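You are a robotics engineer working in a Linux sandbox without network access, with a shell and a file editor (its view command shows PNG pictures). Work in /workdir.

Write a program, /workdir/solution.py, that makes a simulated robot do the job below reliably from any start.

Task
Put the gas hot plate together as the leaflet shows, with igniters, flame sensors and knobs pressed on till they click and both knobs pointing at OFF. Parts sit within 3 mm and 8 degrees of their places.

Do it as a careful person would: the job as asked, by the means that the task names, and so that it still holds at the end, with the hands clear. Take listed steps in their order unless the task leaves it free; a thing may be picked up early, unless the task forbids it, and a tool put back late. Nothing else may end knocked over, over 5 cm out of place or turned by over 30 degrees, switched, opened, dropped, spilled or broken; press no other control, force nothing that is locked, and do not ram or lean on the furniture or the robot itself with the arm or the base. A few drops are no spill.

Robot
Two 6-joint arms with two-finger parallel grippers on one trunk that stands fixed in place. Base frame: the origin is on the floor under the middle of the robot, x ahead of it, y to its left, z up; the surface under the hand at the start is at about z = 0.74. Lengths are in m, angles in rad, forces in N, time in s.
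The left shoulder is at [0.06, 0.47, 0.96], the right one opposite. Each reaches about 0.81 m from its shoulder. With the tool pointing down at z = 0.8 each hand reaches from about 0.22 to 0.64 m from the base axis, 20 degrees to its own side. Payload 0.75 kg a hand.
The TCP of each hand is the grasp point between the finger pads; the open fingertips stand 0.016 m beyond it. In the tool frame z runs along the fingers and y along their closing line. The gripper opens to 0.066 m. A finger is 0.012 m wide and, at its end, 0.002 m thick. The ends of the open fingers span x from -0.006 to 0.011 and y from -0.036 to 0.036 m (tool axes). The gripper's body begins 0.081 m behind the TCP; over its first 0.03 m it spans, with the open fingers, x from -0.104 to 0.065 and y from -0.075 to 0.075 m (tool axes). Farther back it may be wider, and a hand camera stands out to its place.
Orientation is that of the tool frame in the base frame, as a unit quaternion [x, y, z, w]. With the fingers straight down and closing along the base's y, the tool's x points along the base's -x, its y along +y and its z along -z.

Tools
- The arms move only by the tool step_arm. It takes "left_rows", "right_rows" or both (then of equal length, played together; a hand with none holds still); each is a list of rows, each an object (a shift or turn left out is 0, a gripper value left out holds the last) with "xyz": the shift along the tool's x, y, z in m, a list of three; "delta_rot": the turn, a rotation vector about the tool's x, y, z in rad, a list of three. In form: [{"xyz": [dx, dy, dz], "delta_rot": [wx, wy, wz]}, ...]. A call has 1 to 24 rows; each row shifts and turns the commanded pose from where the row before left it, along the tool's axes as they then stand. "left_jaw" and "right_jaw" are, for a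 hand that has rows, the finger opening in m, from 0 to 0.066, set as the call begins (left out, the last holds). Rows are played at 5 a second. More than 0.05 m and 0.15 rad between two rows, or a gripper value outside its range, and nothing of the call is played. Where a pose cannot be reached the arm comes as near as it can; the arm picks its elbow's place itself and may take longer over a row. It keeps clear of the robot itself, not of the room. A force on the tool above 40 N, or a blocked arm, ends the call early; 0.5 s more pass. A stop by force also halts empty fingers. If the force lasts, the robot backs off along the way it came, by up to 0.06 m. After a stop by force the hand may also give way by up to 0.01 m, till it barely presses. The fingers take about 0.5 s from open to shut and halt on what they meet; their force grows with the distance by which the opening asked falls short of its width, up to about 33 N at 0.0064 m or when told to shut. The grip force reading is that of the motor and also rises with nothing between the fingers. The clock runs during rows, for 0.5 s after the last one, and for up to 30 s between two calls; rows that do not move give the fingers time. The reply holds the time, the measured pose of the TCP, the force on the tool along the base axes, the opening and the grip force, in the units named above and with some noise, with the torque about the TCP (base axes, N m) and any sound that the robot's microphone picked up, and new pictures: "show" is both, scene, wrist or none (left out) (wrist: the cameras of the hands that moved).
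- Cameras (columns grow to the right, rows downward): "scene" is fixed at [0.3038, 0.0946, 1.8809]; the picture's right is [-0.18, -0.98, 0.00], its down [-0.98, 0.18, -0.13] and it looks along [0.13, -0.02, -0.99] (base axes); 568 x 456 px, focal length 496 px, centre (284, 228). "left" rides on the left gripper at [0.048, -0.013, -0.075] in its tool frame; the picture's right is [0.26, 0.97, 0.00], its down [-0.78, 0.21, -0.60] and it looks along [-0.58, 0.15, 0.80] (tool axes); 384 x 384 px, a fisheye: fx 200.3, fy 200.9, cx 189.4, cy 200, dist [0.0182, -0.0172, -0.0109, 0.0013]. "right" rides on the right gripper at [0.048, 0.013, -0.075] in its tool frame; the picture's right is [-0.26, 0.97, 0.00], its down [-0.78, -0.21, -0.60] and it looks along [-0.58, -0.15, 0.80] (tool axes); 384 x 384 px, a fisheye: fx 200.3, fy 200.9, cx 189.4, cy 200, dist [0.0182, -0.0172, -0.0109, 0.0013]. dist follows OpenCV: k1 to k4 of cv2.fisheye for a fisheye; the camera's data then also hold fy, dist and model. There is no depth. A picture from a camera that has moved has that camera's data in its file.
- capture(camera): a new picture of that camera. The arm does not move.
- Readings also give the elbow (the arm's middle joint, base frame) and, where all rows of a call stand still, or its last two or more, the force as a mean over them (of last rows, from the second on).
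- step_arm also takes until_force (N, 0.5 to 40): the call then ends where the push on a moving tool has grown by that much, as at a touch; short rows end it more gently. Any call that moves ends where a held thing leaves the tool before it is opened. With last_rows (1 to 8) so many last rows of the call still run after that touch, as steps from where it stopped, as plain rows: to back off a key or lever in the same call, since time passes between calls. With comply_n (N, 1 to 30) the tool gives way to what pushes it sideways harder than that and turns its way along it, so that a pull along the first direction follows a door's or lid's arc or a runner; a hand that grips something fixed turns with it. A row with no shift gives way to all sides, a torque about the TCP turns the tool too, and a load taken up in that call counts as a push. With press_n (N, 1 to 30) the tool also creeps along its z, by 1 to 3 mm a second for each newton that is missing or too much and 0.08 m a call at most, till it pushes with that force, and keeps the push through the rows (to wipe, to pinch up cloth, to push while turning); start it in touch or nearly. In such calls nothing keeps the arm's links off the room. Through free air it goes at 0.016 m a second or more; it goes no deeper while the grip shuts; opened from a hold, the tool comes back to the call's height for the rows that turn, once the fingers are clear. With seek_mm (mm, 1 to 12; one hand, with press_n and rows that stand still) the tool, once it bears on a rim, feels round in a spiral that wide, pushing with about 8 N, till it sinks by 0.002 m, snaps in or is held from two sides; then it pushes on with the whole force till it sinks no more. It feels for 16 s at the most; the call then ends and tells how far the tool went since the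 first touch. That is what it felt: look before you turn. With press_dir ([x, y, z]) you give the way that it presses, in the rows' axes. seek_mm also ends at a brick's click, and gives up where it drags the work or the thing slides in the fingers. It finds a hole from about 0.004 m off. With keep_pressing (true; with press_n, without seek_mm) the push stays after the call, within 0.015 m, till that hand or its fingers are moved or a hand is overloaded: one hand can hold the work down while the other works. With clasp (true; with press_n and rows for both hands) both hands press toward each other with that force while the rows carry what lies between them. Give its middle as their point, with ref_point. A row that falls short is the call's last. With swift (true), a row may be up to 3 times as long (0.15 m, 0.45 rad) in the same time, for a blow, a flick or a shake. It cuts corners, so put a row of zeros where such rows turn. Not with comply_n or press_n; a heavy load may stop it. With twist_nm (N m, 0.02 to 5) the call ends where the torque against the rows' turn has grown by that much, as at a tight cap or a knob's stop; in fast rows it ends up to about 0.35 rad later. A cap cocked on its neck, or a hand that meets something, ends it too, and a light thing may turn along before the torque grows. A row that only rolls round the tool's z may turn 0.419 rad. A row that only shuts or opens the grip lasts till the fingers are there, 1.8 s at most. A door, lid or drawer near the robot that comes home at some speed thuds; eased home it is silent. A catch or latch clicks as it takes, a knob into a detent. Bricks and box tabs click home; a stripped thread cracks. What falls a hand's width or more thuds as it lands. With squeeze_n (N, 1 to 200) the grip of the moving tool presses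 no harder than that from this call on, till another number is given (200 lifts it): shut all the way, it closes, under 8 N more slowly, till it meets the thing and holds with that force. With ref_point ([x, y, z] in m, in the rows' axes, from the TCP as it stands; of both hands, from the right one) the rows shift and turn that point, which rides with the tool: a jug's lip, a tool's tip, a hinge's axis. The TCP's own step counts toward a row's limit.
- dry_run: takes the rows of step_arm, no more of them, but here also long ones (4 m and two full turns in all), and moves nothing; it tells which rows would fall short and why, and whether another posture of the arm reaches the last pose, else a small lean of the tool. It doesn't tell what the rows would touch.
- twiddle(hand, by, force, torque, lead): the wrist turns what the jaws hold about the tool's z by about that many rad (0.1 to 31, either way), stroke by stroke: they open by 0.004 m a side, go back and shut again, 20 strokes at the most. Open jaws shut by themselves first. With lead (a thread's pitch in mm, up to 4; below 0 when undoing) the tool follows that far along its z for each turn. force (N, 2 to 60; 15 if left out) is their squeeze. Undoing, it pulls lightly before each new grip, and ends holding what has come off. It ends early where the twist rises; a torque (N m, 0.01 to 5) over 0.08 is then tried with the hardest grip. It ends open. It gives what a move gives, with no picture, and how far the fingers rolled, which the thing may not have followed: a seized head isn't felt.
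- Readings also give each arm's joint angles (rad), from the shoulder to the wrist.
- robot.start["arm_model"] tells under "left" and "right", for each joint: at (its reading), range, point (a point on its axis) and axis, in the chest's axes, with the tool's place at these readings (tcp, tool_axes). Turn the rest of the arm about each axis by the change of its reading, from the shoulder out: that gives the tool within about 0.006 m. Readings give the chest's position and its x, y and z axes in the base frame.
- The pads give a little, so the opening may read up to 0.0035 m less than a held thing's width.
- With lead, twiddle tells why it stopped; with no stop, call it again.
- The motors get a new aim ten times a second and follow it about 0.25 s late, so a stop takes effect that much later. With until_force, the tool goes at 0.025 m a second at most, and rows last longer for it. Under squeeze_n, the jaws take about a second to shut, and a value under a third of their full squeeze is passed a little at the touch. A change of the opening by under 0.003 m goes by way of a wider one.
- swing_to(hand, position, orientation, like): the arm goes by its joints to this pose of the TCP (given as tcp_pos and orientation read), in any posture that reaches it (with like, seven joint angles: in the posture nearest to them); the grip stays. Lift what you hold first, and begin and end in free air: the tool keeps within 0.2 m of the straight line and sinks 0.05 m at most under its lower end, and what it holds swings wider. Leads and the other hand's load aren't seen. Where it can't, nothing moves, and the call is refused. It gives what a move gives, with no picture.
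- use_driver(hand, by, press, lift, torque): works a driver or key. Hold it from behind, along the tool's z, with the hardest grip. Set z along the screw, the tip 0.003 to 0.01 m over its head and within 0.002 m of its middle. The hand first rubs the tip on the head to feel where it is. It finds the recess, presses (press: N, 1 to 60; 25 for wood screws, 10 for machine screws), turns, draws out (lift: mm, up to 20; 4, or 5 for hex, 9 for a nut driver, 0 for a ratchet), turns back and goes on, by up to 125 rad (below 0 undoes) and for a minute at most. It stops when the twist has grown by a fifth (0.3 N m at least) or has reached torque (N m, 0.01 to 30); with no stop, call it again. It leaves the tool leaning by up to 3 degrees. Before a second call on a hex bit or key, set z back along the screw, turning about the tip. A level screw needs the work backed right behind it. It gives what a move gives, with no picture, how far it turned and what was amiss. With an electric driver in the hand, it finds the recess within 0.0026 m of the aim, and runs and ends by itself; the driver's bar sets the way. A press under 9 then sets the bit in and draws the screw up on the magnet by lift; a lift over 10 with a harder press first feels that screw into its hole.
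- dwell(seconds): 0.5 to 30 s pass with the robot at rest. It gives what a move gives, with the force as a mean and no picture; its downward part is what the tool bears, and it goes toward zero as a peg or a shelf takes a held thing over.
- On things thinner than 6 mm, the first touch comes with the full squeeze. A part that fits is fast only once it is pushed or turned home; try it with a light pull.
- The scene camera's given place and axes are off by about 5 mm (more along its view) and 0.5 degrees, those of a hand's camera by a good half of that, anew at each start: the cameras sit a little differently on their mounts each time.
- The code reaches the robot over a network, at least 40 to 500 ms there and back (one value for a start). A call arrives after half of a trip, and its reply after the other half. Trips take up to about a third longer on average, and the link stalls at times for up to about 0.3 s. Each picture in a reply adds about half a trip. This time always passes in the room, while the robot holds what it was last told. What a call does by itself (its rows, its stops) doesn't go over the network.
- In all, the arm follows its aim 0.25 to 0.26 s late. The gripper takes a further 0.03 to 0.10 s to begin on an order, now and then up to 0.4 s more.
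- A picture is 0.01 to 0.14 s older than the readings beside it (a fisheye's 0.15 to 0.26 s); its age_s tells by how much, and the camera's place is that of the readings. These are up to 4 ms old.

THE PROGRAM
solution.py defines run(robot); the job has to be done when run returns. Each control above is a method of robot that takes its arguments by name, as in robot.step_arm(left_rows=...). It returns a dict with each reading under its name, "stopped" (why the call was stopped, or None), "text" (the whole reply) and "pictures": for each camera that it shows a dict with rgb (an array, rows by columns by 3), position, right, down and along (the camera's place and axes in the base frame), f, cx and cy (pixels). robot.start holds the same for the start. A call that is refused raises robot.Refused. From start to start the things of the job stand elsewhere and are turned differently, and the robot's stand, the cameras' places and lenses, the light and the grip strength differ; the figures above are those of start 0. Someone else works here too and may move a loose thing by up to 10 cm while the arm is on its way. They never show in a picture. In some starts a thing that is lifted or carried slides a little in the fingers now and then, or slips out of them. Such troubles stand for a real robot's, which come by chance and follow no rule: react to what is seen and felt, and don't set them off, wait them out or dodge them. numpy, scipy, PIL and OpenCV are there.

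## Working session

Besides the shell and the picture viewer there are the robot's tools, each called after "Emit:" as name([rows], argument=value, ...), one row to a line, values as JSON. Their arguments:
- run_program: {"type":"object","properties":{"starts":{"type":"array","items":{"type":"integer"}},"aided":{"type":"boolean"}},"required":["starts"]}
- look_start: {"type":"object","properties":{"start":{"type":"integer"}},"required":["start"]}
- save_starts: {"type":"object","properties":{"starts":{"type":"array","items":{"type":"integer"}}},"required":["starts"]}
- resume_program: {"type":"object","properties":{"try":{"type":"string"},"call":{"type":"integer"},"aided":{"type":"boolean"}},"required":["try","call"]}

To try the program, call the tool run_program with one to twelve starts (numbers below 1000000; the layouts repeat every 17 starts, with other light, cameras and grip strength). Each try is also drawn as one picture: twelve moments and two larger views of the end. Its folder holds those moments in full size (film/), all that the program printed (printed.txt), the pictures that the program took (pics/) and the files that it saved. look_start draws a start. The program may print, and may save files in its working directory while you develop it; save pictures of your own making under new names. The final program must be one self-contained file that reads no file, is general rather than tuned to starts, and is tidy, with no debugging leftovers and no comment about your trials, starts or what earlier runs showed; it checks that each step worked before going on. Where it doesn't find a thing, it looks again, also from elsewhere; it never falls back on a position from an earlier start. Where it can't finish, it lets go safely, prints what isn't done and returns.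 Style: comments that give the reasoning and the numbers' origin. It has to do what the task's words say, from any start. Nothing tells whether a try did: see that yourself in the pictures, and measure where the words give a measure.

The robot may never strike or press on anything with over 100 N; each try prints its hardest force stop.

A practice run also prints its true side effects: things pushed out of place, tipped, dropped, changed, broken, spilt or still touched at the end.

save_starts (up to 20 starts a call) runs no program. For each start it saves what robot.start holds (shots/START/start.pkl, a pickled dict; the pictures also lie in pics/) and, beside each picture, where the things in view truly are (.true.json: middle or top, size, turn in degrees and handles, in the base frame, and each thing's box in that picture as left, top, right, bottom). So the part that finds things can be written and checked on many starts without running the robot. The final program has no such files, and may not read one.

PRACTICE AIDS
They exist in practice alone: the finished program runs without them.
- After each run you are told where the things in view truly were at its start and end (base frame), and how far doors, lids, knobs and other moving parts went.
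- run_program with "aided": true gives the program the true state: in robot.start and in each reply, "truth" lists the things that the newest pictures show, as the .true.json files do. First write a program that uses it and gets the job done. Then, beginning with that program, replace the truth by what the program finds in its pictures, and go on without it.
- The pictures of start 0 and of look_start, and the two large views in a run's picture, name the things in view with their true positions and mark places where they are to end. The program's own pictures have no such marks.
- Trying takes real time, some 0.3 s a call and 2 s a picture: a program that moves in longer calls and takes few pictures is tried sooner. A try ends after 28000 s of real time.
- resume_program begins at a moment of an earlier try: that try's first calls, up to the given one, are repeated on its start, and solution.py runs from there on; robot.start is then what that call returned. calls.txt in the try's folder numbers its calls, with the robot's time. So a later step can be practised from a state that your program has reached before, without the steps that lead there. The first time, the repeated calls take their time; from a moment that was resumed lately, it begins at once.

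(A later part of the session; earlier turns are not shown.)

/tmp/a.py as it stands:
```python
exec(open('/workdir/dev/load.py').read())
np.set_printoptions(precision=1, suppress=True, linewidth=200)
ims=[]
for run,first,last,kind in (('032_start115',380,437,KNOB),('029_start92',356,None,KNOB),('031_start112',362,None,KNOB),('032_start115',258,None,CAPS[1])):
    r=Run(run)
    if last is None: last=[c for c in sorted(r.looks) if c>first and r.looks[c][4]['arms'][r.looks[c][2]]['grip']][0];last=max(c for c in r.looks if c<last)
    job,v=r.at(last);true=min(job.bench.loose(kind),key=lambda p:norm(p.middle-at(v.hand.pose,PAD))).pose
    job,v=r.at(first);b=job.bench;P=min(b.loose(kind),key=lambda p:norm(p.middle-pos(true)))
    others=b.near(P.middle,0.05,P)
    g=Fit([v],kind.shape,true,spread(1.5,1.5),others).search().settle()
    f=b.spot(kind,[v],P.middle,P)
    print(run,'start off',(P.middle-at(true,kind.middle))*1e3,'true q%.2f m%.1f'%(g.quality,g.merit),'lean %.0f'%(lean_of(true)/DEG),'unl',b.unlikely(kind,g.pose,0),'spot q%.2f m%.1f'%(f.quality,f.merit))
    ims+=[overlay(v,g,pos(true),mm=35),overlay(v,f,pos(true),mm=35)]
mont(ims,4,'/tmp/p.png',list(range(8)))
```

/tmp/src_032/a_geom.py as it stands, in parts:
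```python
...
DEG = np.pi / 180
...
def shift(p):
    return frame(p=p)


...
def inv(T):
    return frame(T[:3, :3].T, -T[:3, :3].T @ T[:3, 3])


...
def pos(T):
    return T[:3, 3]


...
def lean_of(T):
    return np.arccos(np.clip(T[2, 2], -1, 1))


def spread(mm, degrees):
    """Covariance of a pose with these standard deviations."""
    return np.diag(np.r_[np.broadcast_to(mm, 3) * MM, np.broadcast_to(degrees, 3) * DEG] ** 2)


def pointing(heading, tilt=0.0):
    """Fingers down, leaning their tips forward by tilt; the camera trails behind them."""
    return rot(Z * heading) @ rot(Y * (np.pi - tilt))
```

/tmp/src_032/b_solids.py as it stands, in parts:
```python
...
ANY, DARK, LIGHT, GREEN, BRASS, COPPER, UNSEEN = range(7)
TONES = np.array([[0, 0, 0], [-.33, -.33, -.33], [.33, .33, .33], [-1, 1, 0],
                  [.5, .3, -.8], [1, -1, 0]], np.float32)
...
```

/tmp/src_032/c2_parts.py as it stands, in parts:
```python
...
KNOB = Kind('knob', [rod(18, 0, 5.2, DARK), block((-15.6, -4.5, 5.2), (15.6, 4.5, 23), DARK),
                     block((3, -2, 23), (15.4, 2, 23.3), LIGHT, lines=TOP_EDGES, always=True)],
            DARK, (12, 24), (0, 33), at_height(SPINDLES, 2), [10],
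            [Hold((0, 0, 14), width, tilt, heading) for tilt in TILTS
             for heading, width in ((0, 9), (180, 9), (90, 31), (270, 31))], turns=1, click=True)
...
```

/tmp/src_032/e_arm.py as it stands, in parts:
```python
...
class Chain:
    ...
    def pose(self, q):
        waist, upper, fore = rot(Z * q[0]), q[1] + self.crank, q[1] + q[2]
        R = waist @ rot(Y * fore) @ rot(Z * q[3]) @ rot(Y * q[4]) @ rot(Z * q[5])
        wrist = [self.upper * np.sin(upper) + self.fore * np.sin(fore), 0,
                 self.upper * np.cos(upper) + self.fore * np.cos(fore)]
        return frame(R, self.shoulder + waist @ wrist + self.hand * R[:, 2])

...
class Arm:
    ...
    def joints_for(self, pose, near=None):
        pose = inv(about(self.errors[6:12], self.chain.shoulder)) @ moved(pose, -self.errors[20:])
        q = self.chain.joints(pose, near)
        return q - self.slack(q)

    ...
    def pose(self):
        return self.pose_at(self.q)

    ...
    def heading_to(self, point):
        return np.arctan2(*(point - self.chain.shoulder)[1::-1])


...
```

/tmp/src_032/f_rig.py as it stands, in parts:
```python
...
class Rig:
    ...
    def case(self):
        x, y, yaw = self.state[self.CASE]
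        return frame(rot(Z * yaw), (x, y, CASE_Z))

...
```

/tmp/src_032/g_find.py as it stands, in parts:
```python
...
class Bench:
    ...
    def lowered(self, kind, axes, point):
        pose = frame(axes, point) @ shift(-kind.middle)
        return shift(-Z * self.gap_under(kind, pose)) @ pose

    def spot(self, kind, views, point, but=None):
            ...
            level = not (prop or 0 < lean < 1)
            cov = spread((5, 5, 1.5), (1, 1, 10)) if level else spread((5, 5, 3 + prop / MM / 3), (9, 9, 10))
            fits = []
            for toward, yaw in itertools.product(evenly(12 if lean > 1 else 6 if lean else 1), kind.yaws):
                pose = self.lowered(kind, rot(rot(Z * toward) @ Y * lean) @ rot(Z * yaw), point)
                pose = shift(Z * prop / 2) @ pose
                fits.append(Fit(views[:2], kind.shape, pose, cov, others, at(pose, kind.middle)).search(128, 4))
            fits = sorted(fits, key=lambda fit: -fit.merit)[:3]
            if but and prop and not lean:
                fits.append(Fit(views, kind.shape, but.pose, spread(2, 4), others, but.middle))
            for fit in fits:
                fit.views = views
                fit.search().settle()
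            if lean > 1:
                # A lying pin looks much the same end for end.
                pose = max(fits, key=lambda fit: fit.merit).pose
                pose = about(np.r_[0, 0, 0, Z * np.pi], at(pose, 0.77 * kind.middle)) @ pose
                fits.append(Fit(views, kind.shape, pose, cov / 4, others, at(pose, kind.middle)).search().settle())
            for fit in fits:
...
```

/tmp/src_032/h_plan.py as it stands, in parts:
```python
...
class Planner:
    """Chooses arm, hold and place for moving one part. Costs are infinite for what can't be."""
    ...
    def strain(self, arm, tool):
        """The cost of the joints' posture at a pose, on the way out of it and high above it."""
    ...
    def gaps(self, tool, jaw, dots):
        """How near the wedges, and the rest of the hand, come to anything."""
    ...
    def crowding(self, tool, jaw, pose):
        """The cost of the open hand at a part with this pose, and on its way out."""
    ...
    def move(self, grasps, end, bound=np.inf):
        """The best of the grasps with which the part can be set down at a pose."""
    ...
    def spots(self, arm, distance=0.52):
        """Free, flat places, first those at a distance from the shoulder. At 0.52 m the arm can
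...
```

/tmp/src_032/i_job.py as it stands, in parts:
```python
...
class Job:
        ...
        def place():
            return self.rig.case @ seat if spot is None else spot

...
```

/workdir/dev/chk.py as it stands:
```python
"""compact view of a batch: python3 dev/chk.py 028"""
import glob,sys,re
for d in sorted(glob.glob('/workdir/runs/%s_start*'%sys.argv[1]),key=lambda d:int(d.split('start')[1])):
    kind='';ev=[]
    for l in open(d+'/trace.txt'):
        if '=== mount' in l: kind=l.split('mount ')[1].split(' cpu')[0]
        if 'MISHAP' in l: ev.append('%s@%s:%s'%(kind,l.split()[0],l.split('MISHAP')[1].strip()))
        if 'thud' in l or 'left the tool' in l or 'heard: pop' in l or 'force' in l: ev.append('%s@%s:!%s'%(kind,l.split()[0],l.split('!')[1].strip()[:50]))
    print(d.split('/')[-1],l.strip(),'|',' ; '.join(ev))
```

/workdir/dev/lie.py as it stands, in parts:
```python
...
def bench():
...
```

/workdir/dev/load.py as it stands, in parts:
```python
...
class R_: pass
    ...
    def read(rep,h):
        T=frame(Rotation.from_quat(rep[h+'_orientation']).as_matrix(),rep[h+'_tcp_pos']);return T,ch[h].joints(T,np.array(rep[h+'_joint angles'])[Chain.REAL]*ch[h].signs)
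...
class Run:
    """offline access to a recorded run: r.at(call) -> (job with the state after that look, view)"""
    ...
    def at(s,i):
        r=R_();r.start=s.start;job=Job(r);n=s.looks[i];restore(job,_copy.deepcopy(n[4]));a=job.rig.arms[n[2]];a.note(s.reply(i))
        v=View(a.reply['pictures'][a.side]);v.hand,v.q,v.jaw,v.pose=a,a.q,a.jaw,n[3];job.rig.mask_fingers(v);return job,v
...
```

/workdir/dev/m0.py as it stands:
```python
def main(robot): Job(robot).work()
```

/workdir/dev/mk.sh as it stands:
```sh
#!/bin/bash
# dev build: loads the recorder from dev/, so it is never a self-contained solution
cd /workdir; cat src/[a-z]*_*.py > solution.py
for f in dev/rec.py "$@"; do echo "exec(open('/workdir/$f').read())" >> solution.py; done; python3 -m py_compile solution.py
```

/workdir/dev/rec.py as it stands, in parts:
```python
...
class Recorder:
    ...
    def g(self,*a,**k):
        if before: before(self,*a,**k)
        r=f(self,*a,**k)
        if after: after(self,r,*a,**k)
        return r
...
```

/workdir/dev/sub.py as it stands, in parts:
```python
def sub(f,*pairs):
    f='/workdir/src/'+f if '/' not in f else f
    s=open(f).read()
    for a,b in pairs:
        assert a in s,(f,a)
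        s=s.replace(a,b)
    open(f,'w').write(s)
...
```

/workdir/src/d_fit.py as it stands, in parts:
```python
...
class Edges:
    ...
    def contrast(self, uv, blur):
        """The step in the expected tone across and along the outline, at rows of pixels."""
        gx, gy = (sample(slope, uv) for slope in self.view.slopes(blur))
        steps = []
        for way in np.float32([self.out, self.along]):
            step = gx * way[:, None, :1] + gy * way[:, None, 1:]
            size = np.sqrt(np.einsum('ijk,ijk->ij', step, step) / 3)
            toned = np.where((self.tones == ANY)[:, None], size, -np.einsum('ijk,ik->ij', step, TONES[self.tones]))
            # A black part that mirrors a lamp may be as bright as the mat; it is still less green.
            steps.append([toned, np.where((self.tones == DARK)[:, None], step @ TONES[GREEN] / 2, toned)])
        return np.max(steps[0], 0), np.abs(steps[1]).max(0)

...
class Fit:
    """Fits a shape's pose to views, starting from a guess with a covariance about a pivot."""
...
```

View /tmp/p.png

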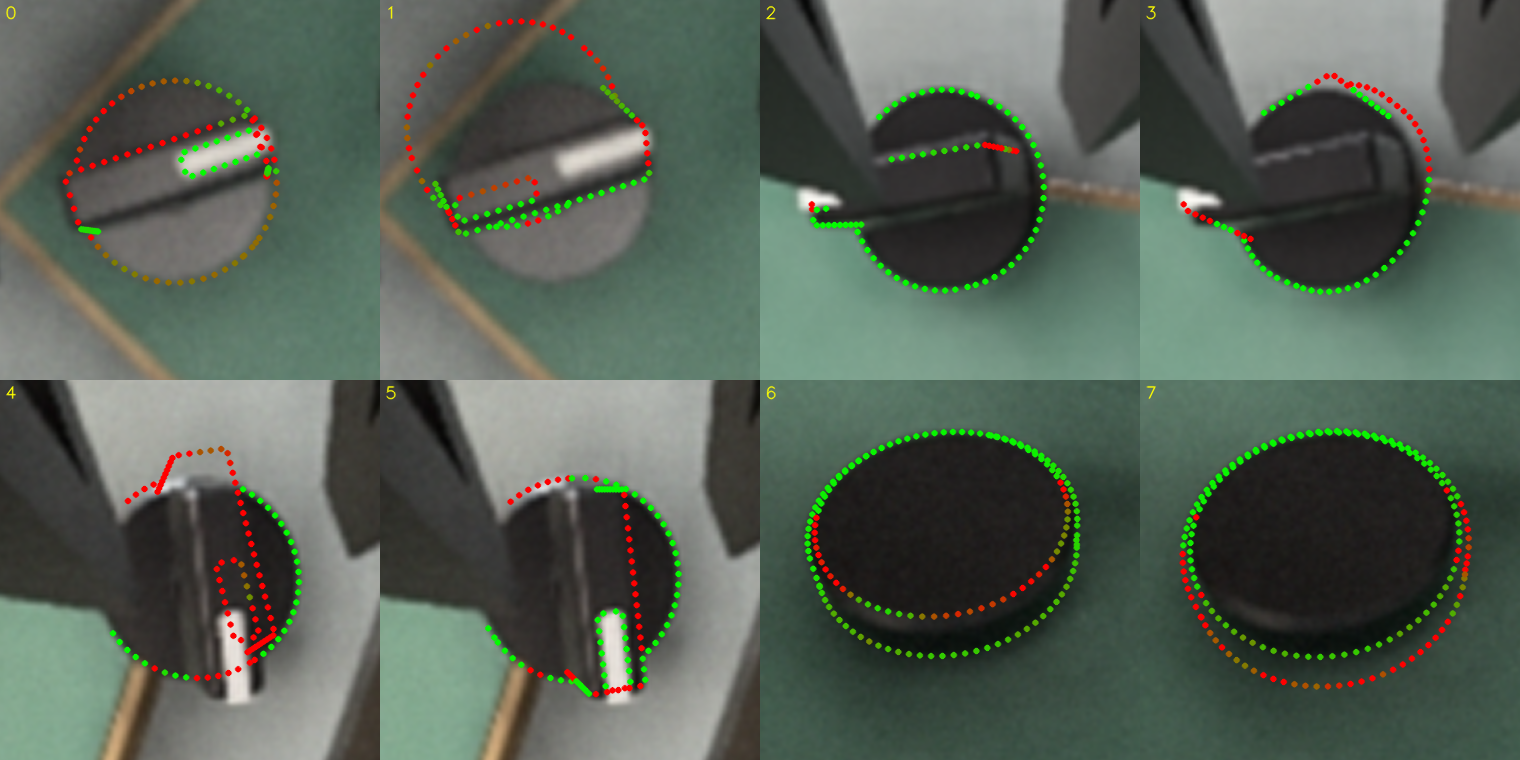

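```bash
cd /workdir && export OMP_NUM_THREADS=1 OPENBLAS_NUM_THREADS=1 && cat > /tmp/e.py <<'E'
exec(open('/workdir/dev/sub.py').read())
sub('d_fit.py',("step @ TONES[GREEN] / 2","step @ TONES[GREEN]"))
sub('g_find.py',("""            if but and prop and not lean:
                fits.append(Fit(views, kind.shape, but.pose, spread(2, 4), others, but.middle))
""","""            if but and (prop and not lean or abs(lean_of(but.pose) - lean) < kind.leans[1] / 2):
                fits.append(Fit(views, kind.shape, but.pose, spread(2, 4), others, but.middle))
"""))
E
python3 /tmp/e.py; R=$(cd runs; ls -d 028* 029* 031* 032*); time python3 dev/spotb.py knob,cap $R; python3 /tmp/a.py
```

```text
028_start88 285 small cap q0.77 [ -2.3   0.3  -2.1  -1.  -14.7  -0.9]
029_start92 356 knob q0.61 [  0.3   0.2  -0.8   1.2  -0.6 -78.8]
031_start108 322 knob q0.75 [-0.   0.2  0.3  9.  -1.2  6.3]
031_start109 222 small cap q0.68 [ -2.5   1.2  -2.2  -4.6 -13.6  -3.4]
031_start112 362 knob q0.65 [ -1.8   1.    1.  -14.5  -6.3 -13.2]
032_start115 380 knob q0.49 [-2.7 -1.1 -0.2  0.6 -0.1  0.7]
032_start119 230 small cap q0.08 [  1.2 -69.6   4.6 -23.8  12.7  -0.3]
032_start121 201 large cap q0.65 [ 4.4 -1.3 -3.7  0.1  4.  -0.2]
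large cap 34 bad 1 pct [57. 65. 79. 85.]
small cap 32 bad 3 pct [56. 63. 72. 79.]
knob 71 bad 3 pct [49. 65. 74. 83.]
032_start115 start off [ 0.3 -6.   7.3] true q0.49 m-0.6 lean 1 unl 0.02275700095699099 spot q0.49 m-0.9
029_start92 start off [-3.5 -1.1 -3.5] true q0.84 m27.4 lean 1 unl 0.37105169027000084 spot q0.61 m8.7
031_start112 start off [-4.6  4.9 -0.2] true q0.30 m-20.3 lean 35 unl 0.0403858962943748 spot q0.65 m12.1
032_start115 start off [-0.5  0.3  0.6] true q0.71 m32.1 lean 0 unl 0.28034178147905875 spot q0.71 m31.8
real	1m12.336s
user	1m12.126s
sys	0m0.192s
```

```bash
cd /workdir && export OMP_NUM_THREADS=1 OPENBLAS_NUM_THREADS=1 && sed -i "s/^for run,first,last,kind in .*/for run,first,last,kind in (('028_start88',285,None,CAPS[1]),('031_start109',222,None,CAPS[1]),('032_start121',201,None,CAPS[0]),('031_start108',322,None,KNOB)):/" /tmp/a.py && python3 /tmp/a.py; grep -A14 "^356 .*look" runs/029_start92/trace.txt | cut -c1-150
```

```text
028_start88 start off [-2.6  0.1 -3.3] true q0.59 m13.3 lean 23 unl 7.945925562504334 spot q0.77 m29.3
031_start109 start off [-1.7  1.4 -4.5] true q0.49 m-1.0 lean 24 unl 6.045349344393252 spot q0.68 m19.2
032_start121 start off [ 6.7 -2.8 -2.6] true q0.65 m31.9 lean 5 unl 1.1339358052910917 spot q0.65 m29.3
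031_start108 start off [-2.3 -1.2  1.8] true q0.67 m17.4 lean 29 unl 0.46589090236139513 spot q0.75 m21.5
356   look@356 - 0.88 
356   spot knob q0.60 m8 lean 0 [-1.8  1.5  1.2  0.9 29.4  5.4]
356 route knob right tilt 10 1.0  q [ 0.3  0.4  2.2 -0.3  0.6  1.6]
357   travel right True [-0.4  2.3 -0.2]
357   look@357 - 0.93 
357   spot knob q0.70 m39 lean 1 [-0.4 -0.1  1.1 -1.2  0.4 78.6]
357 route knob right tilt 10 1.1  q [ 0.2  0.3  2.3  0.   0.4 -0.2]
358   travel right True [-0.1  0.3  0.7]
358   look@358 - 0.90 
358   spot knob q0.74 m76 lean 1 [ 0.1 -0.1 -0.2 -0.2  0.1  0.5]
360   ease 2 True [ 0.3  0.1 -1.1]
360   look@360 - 0.88 
362   ease 2 True [-0.2  0.1 -0.3]
364   look@364 - - grip [-0.2 -0.1 -0.7  0.3 -1.3 -0.1] n1 q0.64 w10.8
365   travel right True [ 3.7 -1.2  2. ]
```

View /tmp/p.png

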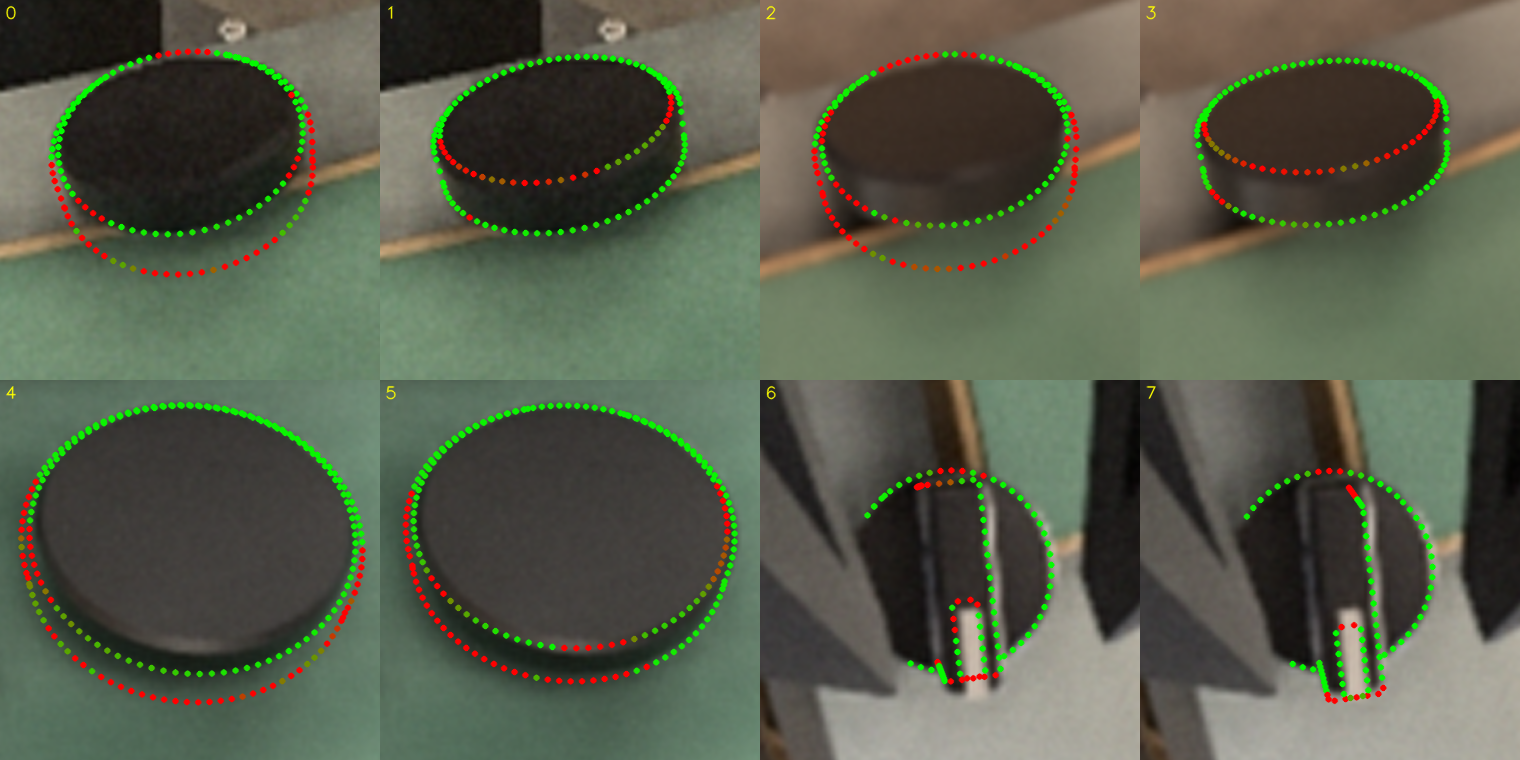

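```bash
cd /workdir && export OMP_NUM_THREADS=1 OPENBLAS_NUM_THREADS=1 && R=$(cd runs; ls -d 031* 032* | head -13); timeout 570 python3 dev/findbench.py - $R
```

```text
031_start108 14 14 36s small head[-110. -160.   12.]t0:d3 lean30
031_start109 14 14 28s
031_start110 14 14 32s knob[-138.  389.   11.]t0:d2 lean19
031_start111 14 11 37s
031_start112 14 14 36s
031_start113 14 14 33s
031_start114 14 14 33s
031_start115 14 14 34s
032_start110 14 14 35s
032_start115 14 14 31s
032_start116 14 14 28s
032_start117 14 14 31s small head[-110. -160.   12.]t0:d3 lean28
032_start118 14 14 31s knob[-147.  420.   11.]t0:d5 lean26
rss 343
```

```bash
cd /workdir && awk 'length>120' src/*; dev/mk.sh dev/m0.py
```

```text
(no output)
```

Emit:
run_program(starts=[122,123,124,125,126,127,128,129])

```text
start 122: the program ran to its end; ended at 723 s after 362 calls; force stops 0; side effects: none; picture: runs/033_start122/film.png
truly, at the start (base frame, m): chrome drip ring middle [0.36, 0.29, 0.759], turned -90.0 degrees; large burner head middle [0.354, 0.155, 0.764], turned 77.0 degrees; large burner cap middle [0.34, -0.068, 0.759], turned -90.0 degrees; iron grate middle [0.576, 0.326, 0.779], turned 107.0 degrees; chrome drip ring middle [0.36, -0.27, 0.759], turned -90.0 degrees; small burner head middle [0.465, -0.35, 0.764], turned -84.0 degrees; small burner cap middle [0.276, 0.037, 0.755], turned -101.0 degrees; iron grate middle [0.61, -0.333, 0.779], turned -151.0 degrees; white igniter middle [0.346, 0.073, 0.766], turned 11.0 degrees; copper flame sensor middle [0.438, 0.396, 0.766], turned -123.0 degrees; burner knob middle [0.336, 0.399, 0.763], turned -72.0 degrees; white igniter middle [0.297, -0.011, 0.766], turned -164.0 degrees; burner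 knob middle [0.288, -0.373, 0.763], turned -73.0 degrees; hot plate case middle [0.505, 0.01, 0.791], turned -90.0 degrees; hot plate job board middle [0.45, 0.01, 0.748], turned -90.0 degrees
truly, at the end (base frame, m): chrome drip ring middle [0.515, 0.106, 0.821], turned -77.0 degrees; large burner head middle [0.516, 0.105, 0.832], turned 44.0 degrees; large burner cap middle [0.517, 0.106, 0.845], turned -90.0 degrees; iron grate middle [0.517, 0.106, 0.841], turned 90.0 degrees; chrome drip ring middle [0.516, -0.085, 0.821], turned -40.0 degrees; small burner head middle [0.516, -0.085, 0.832], turned -69.0 degrees; small burner cap middle [0.516, -0.085, 0.845], turned 91.0 degrees; iron grate middle [0.517, -0.085, 0.841], turned -90.0 degrees; white igniter middle [0.483, 0.105, 0.833], turned 26.0 degrees; burner knob middle [0.434, 0.04, 0.828], turned -90.0 degrees; white igniter middle [0.487, -0.085, 0.833], turned 151.0 degrees; burner knob middle [0.434, -0.02, 0.828], turned -87.0 degrees
The hot plate is put together.

start 123: the program ran to its end; ended at 760 s after 382 calls; force stops 0; side effects: none; picture: runs/033_start123/film.png
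truly, at the start (base frame, m): chrome drip ring middle [0.36, 0.29, 0.759], turned -90.0 degrees; large burner head middle [0.34, 0.17, 0.764], turned -90.0 degrees; large burner cap middle [0.34, -0.068, 0.759], turned -90.0 degrees; iron grate middle [0.586, 0.347, 0.779], turned -150.0 degrees; chrome drip ring middle [0.411, -0.258, 0.759], turned 179.0 degrees; small burner head middle [0.41, -0.367, 0.764], turned -4.0 degrees; small burner cap middle [0.286, 0.045, 0.759], turned -46.0 degrees; iron grate middle [0.61, -0.296, 0.779], turned 163.0 degrees; white igniter middle [0.355, 0.091, 0.766], turned 162.0 degrees; burner knob middle [0.397, 0.395, 0.763], turned 144.0 degrees; white igniter middle [0.38, 0.003, 0.766], turned 73.0 degrees; copper flame sensor middle [0.496, -0.404, 0.766], turned 28.0 degrees; burner knob middle [0.289, -0.383, 0.763], turned -106.0 degrees; hot plate case middle [0.505, 0.01, 0.791], turned -90.0 degrees; hot plate job board middle [0.45, 0.01, 0.748], turned -90.0 degrees
truly, at the end (base frame, m): chrome drip ring middle [0.516, 0.105, 0.821], turned -72.0 degrees; large burner head middle [0.516, 0.105, 0.832], turned -101.0 degrees; large burner cap middle [0.516, 0.105, 0.845], turned -76.0 degrees; iron grate middle [0.517, 0.106, 0.841], turned -180.0 degrees; chrome drip ring middle [0.517, -0.086, 0.821], turned 163.0 degrees; small burner head middle [0.516, -0.085, 0.832], turned 71.0 degrees; small burner cap middle [0.516, -0.086, 0.845], turned -74.0 degrees; iron grate middle [0.517, -0.085, 0.841], turned -180.0 degrees; white igniter middle [0.483, 0.105, 0.833], turned 163.0 degrees; copper flame sensor middle [0.551, 0.105, 0.834], turned 160.0 degrees; burner knob middle [0.434, 0.04, 0.828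], turned -89.0 degrees; white igniter middle [0.487, -0.085, 0.833], turned 89.0 degrees; burner knob middle [0.434, -0.02, 0.828], turned -90.0 degrees
The hot plate is put together.

start 124: the program ran to its end; ended at 860 s after 397 calls; force stops 0; side effects: none; picture: runs/033_start124/film.png
truly, at the start (base frame, m): chrome drip ring middle [0.383, 0.364, 0.759], turned -176.0 degrees; large burner head middle [0.371, 0.156, 0.764], turned 96.0 degrees; large burner cap middle [0.342, -0.03, 0.759], turned -122.0 degrees; iron grate middle [0.601, 0.386, 0.779], turned -84.0 degrees; chrome drip ring middle [0.364, -0.161, 0.759], turned -2.0 degrees; small burner head middle [0.425, -0.409, 0.752], turned 6.0 degrees; small burner cap middle [0.34, 0.068, 0.759], turned -76.0 degrees; iron grate middle [0.634, -0.297, 0.779], turned -14.0 degrees; white igniter middle [0.422, 0.113, 0.766], turned 141.0 degrees; copper flame sensor middle [0.47, 0.444, 0.766], turned 154.0 degrees; burner knob middle [0.357, 0.466, 0.763], turned -13.0 degrees; white igniter middle [0.385, 0.038, 0.766], turned -90.0 degrees; burner knob middle [0.339, -0.328, 0.763], turned 148.0 degrees; hot plate case middle [0.555, 0.06, 0.791], turned -90.0 degrees; hot plate job board middle [0.5, 0.06, 0.748], turned -90.0 degrees
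truly, at the end (base frame, m): chrome drip ring middle [0.566, 0.155, 0.821], turned -132.0 degrees; large burner head middle [0.567, 0.155, 0.832], turned 33.0 degrees; large burner cap middle [0.567, 0.154, 0.845], turned -119.0 degrees; iron grate middle [0.567, 0.155, 0.841], turned -91.0 degrees; chrome drip ring middle [0.567, -0.035, 0.821], turned -78.0 degrees; small burner head middle [0.566, -0.035, 0.832], turned -36.0 degrees; small burner cap middle [0.566, -0.036, 0.845], turned -106.0 degrees; iron grate middle [0.566, -0.035, 0.841], turned 0.0 degrees; white igniter middle [0.533, 0.155, 0.833], turned 114.0 degrees; burner knob middle [0.484, 0.09, 0.828], turned -92.0 degrees; white igniter middle [0.537, -0.035, 0.833], turned -138.0 degrees; burner knob middle [0.484, 0.03, 0.828], turned -91.0 degrees
large head: the way was cut short
large cap: the fingers missed it
large cap: it is not where it was
small cap: the way was cut short
The hot plate is put together.

start 125: the program ran to its end; ended at 936 s after 416 calls; force stops 0; side effects: none; picture: runs/033_start125/film.png
truly, at the start (base frame, m): chrome drip ring middle [0.41, 0.34, 0.759], turned -90.0 degrees; large burner head middle [0.323, 0.227, 0.758], turned 172.0 degrees; large burner cap middle [0.39, -0.018, 0.759], turned -90.0 degrees; iron grate middle [0.61, 0.362, 0.779], turned 75.0 degrees; chrome drip ring middle [0.41, -0.22, 0.759], turned -90.0 degrees; small burner head middle [0.39, -0.1, 0.764], turned -90.0 degrees; small burner cap middle [0.416, 0.223, 0.759], turned -115.0 degrees; iron grate middle [0.58, -0.226, 0.779], turned -90.0 degrees; white igniter middle [0.343, 0.073, 0.766], turned 46.0 degrees; burner knob middle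 [0.388, 0.456, 0.763], turned 167.0 degrees; white igniter middle [0.405, 0.056, 0.766], turned -41.0 degrees; burner knob middle [0.323, -0.361, 0.759], turned 172.0 degrees; hot plate job board middle [0.5, 0.06, 0.748], turned -90.0 degrees; hot plate case middle [0.555, 0.06, 0.791], turned -90.0 degrees
truly, at the end (base frame, m): chrome drip ring middle [0.566, 0.156, 0.821], turned -63.0 degrees; large burner head middle [0.566, 0.155, 0.832], turned -22.0 degrees; large burner cap middle [0.566, 0.155, 0.845], turned -74.0 degrees; iron grate middle [0.566, 0.157, 0.841], turned 0.0 degrees; chrome drip ring middle [0.567, -0.035, 0.821], turned -149.0 degrees; small burner head middle [0.567, -0.034, 0.832], turned -41.0 degrees; small burner cap middle [0.566, -0.034, 0.845], turned 169.0 degrees; iron grate middle [0.567, -0.035, 0.841], turned -90.0 degrees; white igniter middle [0.533, 0.155, 0.833], turned 76.0 degrees; burner knob middle [0.484, 0.09, 0.828], turned -91.0 degrees; white igniter middle [0.537, -0.035, 0.833], turned -69.0 degrees; burner knob middle [0.484, 0.03, 0.828], turned -91.0 degrees
small head: the way was cut short
grate: it is not where it was
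The hot plate is put together.

start 126: the program ran to its end; ended at 954 s after 441 calls; force stops 0; side effects: none; picture: runs/033_start126/film.png
truly, at the start (base frame, m): chrome drip ring middle [0.36, 0.29, 0.759], turned -90.0 degrees; large burner head middle [0.34, 0.17, 0.764], turned -90.0 degrees; large burner cap middle [0.351, -0.05, 0.759], turned 168.0 degrees; iron grate middle [0.597, 0.359, 0.779], turned 115.0 degrees; chrome drip ring middle [0.345, -0.271, 0.759], turned -107.0 degrees; small burner head middle [0.368, -0.145, 0.764], turned 37.0 degrees; small burner cap middle [0.276, 0.094, 0.755], turned 106.0 degrees; iron grate middle [0.601, -0.279, 0.779], turned 84.0 degrees; white igniter middle [0.269, -0.002, 0.754], turned 121.0 degrees; copper flame sensor middle [0.433, 0.397, 0.766], turned -25.0 degrees; burner knob middle [0.382, 0.39, 0.763], turned 116.0 degrees; white igniter middle [0.27, -0.054, 0.745], turned 91.0 degrees; copper flame sensor middle [0.453, -0.311, 0.766], turned -76.0 degrees; burner knob middle [0.404, -0.41, 0.763], turned -70.0 degrees; hot plate case middle [0.505, 0.01, 0.791], turned -90.0 degrees; hot plate job board middle [0.45, 0.01, 0.748], turned -90.0 degrees
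truly, at the end (base frame, m): chrome drip ring middle [0.516, 0.107, 0.821], turned -95.0 degrees; large burner head middle [0.517, 0.105, 0.832], turned -88.0 degrees; large burner cap middle [0.517, 0.104, 0.845], turned 169.0 degrees; iron grate middle [0.518, 0.106, 0.841], turned 90.0 degrees; chrome drip ring middle [0.516, -0.086, 0.821], turned -170.0 degrees; small burner head middle [0.517, -0.084, 0.832], turned 89.0 degrees; small burner cap middle [0.517, -0.084, 0.845], turned -117.0 degrees; iron grate middle [0.517, -0.085, 0.841], turned 91.0 degrees; white igniter middle [0.483, 0.105, 0.833], turned 106.0 degrees; burner knob middle [0.434, 0.04, 0.828], turned -90.0 degrees; white igniter middle [0.487, -0.085, 0.833], turned 16.0 degrees; burner knob middle [0.434, -0.02, 0.828], turned -89.0 degrees
drip ring: it has moved
drip ring: it does not sit right
small head: the way was cut short
The hot plate is put together.

start 127: the program ran to its end; ended at 886 s after 410 calls; force stops 0; side effects: none; picture: runs/033_start127/film.png
truly, at the start (base frame, m): chrome drip ring middle [0.36, 0.34, 0.759], turned -90.0 degrees; large burner head middle [0.308, 0.204, 0.764], turned -40.0 degrees; large burner cap middle [0.34, -0.018, 0.759], turned -90.0 degrees; iron grate middle [0.546, 0.38, 0.779], turned 93.0 degrees; chrome drip ring middle [0.36, -0.22, 0.759], turned -90.0 degrees; small burner head middle [0.34, -0.1, 0.764], turned -90.0 degrees; small burner cap middle [0.276, 0.069, 0.755], turned 151.0 degrees; iron grate middle [0.53, -0.226, 0.779], turned -90.0 degrees; white igniter middle [0.27, 0.144, 0.745], turned 86.0 degrees; copper flame sensor middle [0.434, 0.441, 0.766], turned 58.0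 degrees; burner knob middle [0.312, 0.449, 0.763], turned -89.0 degrees; white igniter middle [0.272, 0.005, 0.754], turned 111.0 degrees; burner knob middle [0.405, -0.34, 0.763], turned 48.0 degrees; hot plate case middle [0.505, 0.06, 0.791], turned -90.0 degrees; hot plate job board middle [0.45, 0.06, 0.748], turned -90.0 degrees
truly, at the end (base frame, m): chrome drip ring middle [0.516, 0.155, 0.821], turned -105.0 degrees; large burner head middle [0.516, 0.155, 0.832], turned 6.0 degrees; large burner cap middle [0.516, 0.155, 0.845], turned -91.0 degrees; iron grate middle [0.518, 0.155, 0.841], turned 90.0 degrees; chrome drip ring middle [0.517, -0.036, 0.821], turned -33.0 degrees; small burner head middle [0.517, -0.036, 0.832], turned -62.0 degrees; small burner cap middle [0.517, -0.036, 0.845], turned -69.0 degrees; iron grate middle [0.517, -0.034, 0.841], turned -90.0 degrees; white igniter middle [0.483, 0.155, 0.833], turned -108.0 degrees; copper flame sensor middle [0.551, 0.155, 0.834], turned 73.0 degrees; burner knob middle [0.434, 0.09, 0.828], turned -91.0 degrees; white igniter middle [0.487, -0.035, 0.833], turned -54.0 degrees; copper flame sensor middle [0.547, -0.035, 0.834], turned -7.0 degrees; burner knob middle [0.434, 0.03, 0.828], turned -91.0 degrees
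knob: the fingers missed it
knob: it is not where it was
The hot plate is put together.

start 128: the program ran to its end; ended at 926 s after 425 calls; force stops 0; side effects: none; picture: runs/033_start128/film.png
truly, at the start (base frame, m): chrome drip ring middle [0.364, 0.237, 0.759], turned 167.0 degrees; large burner head middle [0.39, 0.12, 0.764], turned -90.0 degrees; large burner cap middle [0.593, -0.277, 0.759], turned 57.0 degrees; iron grate middle [0.58, 0.246, 0.779], turned -90.0 degrees; chrome drip ring middle [0.41, -0.32, 0.759], turned -90.0 degrees; small burner head middle [0.42, -0.132, 0.764], turned -98.0 degrees; small burner cap middle [0.39, 0.038, 0.759], turned -90.0 degrees; iron grate middle [0.624, -0.429, 0.777], turned 79.0 degrees; white igniter middle [0.433, 0.002, 0.766], turned -100.0 degrees; burner knob middle [0.346, 0.349, 0.763], turned -1.0 degrees; white igniter middle [0.412, -0.038, 0.766], turned 103.0 degrees; burner knob middle [0.324, -0.479, 0.751], turned 15.0 degrees; hot plate case middle [0.555, -0.04, 0.791], turned -90.0 degrees; hot plate job board middle [0.5, -0.04, 0.748], turned -90.0 degrees
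truly, at the end (base frame, m): chrome drip ring middle [0.567, 0.055, 0.821], turned -143.0 degrees; large burner head middle [0.567, 0.055, 0.832], turned -137.0 degrees; large burner cap middle [0.566, 0.055, 0.845], turned -5.0 degrees; iron grate middle [0.567, 0.055, 0.841], turned -90.0 degrees; chrome drip ring middle [0.566, -0.136, 0.821], turned -155.0 degrees; small burner head middle [0.567, -0.135, 0.832], turned -79.0 degrees; small burner cap middle [0.566, -0.136, 0.845], turned -90.0 degrees; iron grate middle [0.567, -0.136, 0.841], turned 91.0 degrees; white igniter middle [0.533, 0.055, 0.833], turned -133.0 degrees; burner knob middle [0.484, -0.01, 0.828], turned -87.0 degrees; white igniter middle [0.537, -0.135, 0.833], turned 103.0 degrees; burner knob middle [0.484, -0.07, 0.828], turned -89.0 degrees
drip ring: it does not sit right
The hot plate is put together.

start 129: the program ran to its end; ended at 864 s after 393 calls; force stops 0; side effects: stove knob small is still touched; picture: runs/033_start129/film.png
truly, at the start (base frame, m): chrome drip ring middle [0.436, 0.299, 0.759], turned -98.0 degrees; large burner head middle [0.39, 0.17, 0.764], turned -90.0 degrees; large burner cap middle [0.409, -0.023, 0.759], turned -174.0 degrees; iron grate middle [0.645, 0.368, 0.779], turned 134.0 degrees; chrome drip ring middle [0.41, -0.27, 0.759], turned -90.0 degrees; small burner head middle [0.499, -0.449, 0.752], turned -6.0 degrees; small burner cap middle [0.351, 0.071, 0.759], turned 176.0 degrees; iron grate middle [0.649, -0.344, 0.779], turned 47.0 degrees; white igniter middle [0.318, -0.053, 0.745], turned -90.0 degrees; copper flame sensor middle [0.467, 0.426, 0.766], turned 135.0 degrees; burner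 knob middle [0.365, 0.42, 0.763], turned 27.0 degrees; white igniter middle [0.339, -0.109, 0.766], turned -72.0 degrees; copper flame sensor middle [0.445, -0.352, 0.766], turned 77.0 degrees; burner knob middle [0.326, -0.414, 0.759], turned 30.0 degrees; hot plate case middle [0.555, 0.01, 0.791], turned -90.0 degrees; hot plate job board middle [0.5, 0.01, 0.748], turned -90.0 degrees
truly, at the end (base frame, m): chrome drip ring middle [0.567, 0.106, 0.821], turned -160.0 degrees; large burner cap middle [0.566, 0.105, 0.845], turned 172.0 degrees; iron grate middle [0.567, 0.106, 0.841], turned 90.0 degrees; chrome drip ring middle [0.566, -0.086, 0.821], turned -38.0 degrees; small burner head middle [0.567, -0.085, 0.832], turned 69.0 degrees; small burner cap middle [0.567, -0.085, 0.845], turned 160.0 degrees; iron grate middle [0.567, -0.085, 0.841], turned 90.0 degrees; white igniter middle [0.533, 0.105, 0.833], turned 98.0 degrees; burner knob middle [0.484, 0.04, 0.828], turned -91.0 degrees; white igniter middle [0.537, -0.085, 0.833], turned -72.0 degrees; burner knob middle [0.269, -0.552, 1.016], turned 71.0 degrees
flame sensor: it slid off the pin
flame sensor: it slid off the pin
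knob: there is no place for it
knob: there is no place for it
knob: there is no place for it
knob: there is no place for it
knob: there is no place for it
knob: there is no place for it
knob: there is no place for it
knob: there is no place for it
knob: there is no place for it
knob: there is no place for it
knob: there is no place for it
knob: there is no place for it
knob: there is no place for it
knob: there is no place for it
knob: there is no place for it
knob: there is no place for it
knob: there is no place for it
knob: there is no place for it
knob: there is no place for it
knob: there is no place for it
knob: there is no place for it
knob: there is no place for it
knob: there is no place for it
setting down: there is no place for it
setting down: there is no place for it
setting down: there is no place for it
Not on: knob
```

```bash
cd /workdir; python3 dev/chk.py 033 | cut -c1-420; awk '/=== mount knob -30/{f=1} f' runs/033_start129/trace.txt | cut -c1-170 | head -24
```

```text
033_start122 362 end cpu 86 | 
033_start123 382 end cpu 90 | 
033_start124 397 end cpu 109 | large head 95@168:!stopped in row 12 (left hand): the held thing left ; large head 95@168:the way was cut short ; large cap 95@228:the fingers missed it ; large cap 95@232:it is not where it was ; small cap -95@271:!stopped in row 8 (right hand): the held thing left ; small cap -95@271:the way was cut short
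033_start125 416 end cpu 97 | small head -95@216:!stopped in row 7 (right hand): the held thing left ; small head -95@216:the way was cut short ; grate 95@294:it is not where it was
033_start126 441 end cpu 111 | drip ring 95@147:it has moved ; drip ring -95@204:it does not sit right ; small head -95@268:!stopped in row 8 (right hand): the held thing left ; small head -95@268:the way was cut short
033_start127 410 end cpu 96 | knob -30@366:the fingers missed it ; knob -30@370:it is not where it was
033_start128 425 end cpu 99 | drip ring -95@171:it does not sit right
033_start129 393 end cpu 99 | flame sensor 95@88:it slid off the pin ; flame sensor 95@97:it slid off the pin ; knob -30@364:there is no place for it ; knob -30@365:there is no place for it ; knob -30@366:there is no place for it ; knob -30@367:there is no place for it ; knob -30@368:there is no place for it ; knob -30@369:there is no place for it ; knob -30@370:there is no place for it ; knob -30@371:there is no pla
348 === mount knob -30 cpu 87 clock 770.3
348 route knob right tilt -30 5.9  q [-0.2  0.3  2.5  1.2  0.6 -0.4]
351   travel left True [ 2.   0.6 -1.8]
354   travel right True [ 2.3 -0.9  1.9]
354   look@354 - 0.92 
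354   spot knob q0.63 m11 lean 32 [ 1.5  0.9 -0.4  2.5 -3.6 -1. ]
359   ease 5 True [-1.4 -0.3 -0.8]
359   look@359 - 0.90 
362   ease 3 True [ 0.1 -0.4 -0.1]
364   look@364 - 0.90 grip [ 0.8  0.1 -2.1 -0.9 -0.8 -0.1] n1 q0.66 w10.7
364   MISHAP there is no place for it
365   MISHAP there is no place for it
366   MISHAP there is no place for it
367   MISHAP there is no place for it
368   MISHAP there is no place for it
369   MISHAP there is no place for it
370   MISHAP there is no place for it
371   MISHAP there is no place for it
372   MISHAP there is no place for it
373   MISHAP there is no place for it
374   MISHAP there is no place for it
375   MISHAP there is no place for it
376   MISHAP there is no place for it
377   MISHAP there is no place for it
```

```bash
cd /workdir && export OMP_NUM_THREADS=1 OPENBLAS_NUM_THREADS=1 && cat > /tmp/a.py <<'E'
exec(open('/workdir/dev/load.py').read())
np.set_printoptions(precision=2, suppress=True, linewidth=200)
r=Run('033_start129');job,v=r.at(364);arm=job.arm;g=arm.grip;part=g.part;P=Planner(job.bench,part);seat=KNOB.seats[1]
def why(place,hold):
    for each in part.kind.turns:
        tool=place@each@hold;q=arm.joints_for(tool);dots=np.vstack([P.dots,at(place,part.kind.dots)])
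        print(' strain %.1f'%P.strain(arm,tool),'q',q,'crowd',P.crowding(tool,g.move.hold.jaw,place),'gaps',np.array(list(P.gaps(tool,g.move.hold.jaw,dots)))*1e3)
print('seat nominal');why(job.rig.case@seat,g.move.hold.pose)
print('seat actual');why(job.rig.case@seat,inv(g.pose))
for s in list(itertools.islice(P.spots(arm),6)): print(pos(s));why(s,inv(g.pose))
hanging=pointing(arm.heading_to(part.middle),15*DEG)@g.pose[:3,:3]
for s in list(itertools.islice(P.spots(arm),3)): s=job.bench.lowered(KNOB,hanging,pos(s));print('hang',pos(s));why(s,inv(g.pose));why(shift(Z*.012)@s,inv(g.pose))
E
python3 /tmp/a.py
```

```text
seat nominal
 strain 0.5 q [ 0.97  0.85  1.07 -0.52  0.95 -1.93] crowd 0.7739491574796058 gaps [ 2.46 41.01]
seat actual
 strain 0.5 q [ 0.97  0.84  1.11 -0.54  0.91 -1.91] crowd inf gaps [ 0.41 37.68]
[ 0.56 -0.35  0.75]
 strain inf q [ 0.3   0.6   1.86 -0.68  0.2  -2.21] crowd inf gaps [ 0.41 35.17]
[ 0.55 -0.31  0.75]
 strain inf q [ 0.4   0.61  1.84 -0.77  0.25 -2.04] crowd inf gaps [ 0.41 35.17]
[ 0.53 -0.26  0.75]
 strain 1.3 q [ 0.53  0.61  1.82 -0.83  0.31 -1.86] crowd inf gaps [ 0.41 10.9 ]
[ 0.53 -0.29  0.75]
 strain inf q [ 0.47  0.58  1.88 -0.88  0.26 -1.87] crowd inf gaps [ 0.41 35.17]
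[ 0.51 -0.22  0.75]
 strain 0.9 q [ 0.64  0.63  1.79 -0.85  0.38 -1.76] crowd inf gaps [0.41 5.61]
[ 0.53 -0.33  0.75]
 strain inf q [ 0.37  0.55  1.95 -0.93  0.19 -1.89] crowd inf gaps [ 0.41 35.17]
hang [ 0.57 -0.34  0.76]
 strain 0.0 q [ 0.25  0.65  1.59 -0.01  0.63  0.05] crowd inf gaps [ 0.41 56.83]
 strain 0.0 q [ 0.25  0.63  1.58 -0.01  0.65  0.05] crowd inf gaps [ 0.41 68.83]
hang [ 0.56 -0.3   0.76]
 strain 0.0 q [ 0.34  0.66  1.58 -0.05  0.63  0.16] crowd inf gaps [ 0.41 56.83]
 strain 0.0 q [ 0.34  0.63  1.57 -0.05  0.66  0.16] crowd inf gaps [ 0.41 63.79]
hang [ 0.54 -0.25  0.76]
 strain 0.0 q [ 0.45  0.66  1.57 -0.1   0.64  0.31] crowd inf gaps [ 0.41 37.69]
 strain 0.0 q [ 0.45  0.63  1.57 -0.09  0.67  0.31] crowd inf gaps [ 0.41 41.76]
```

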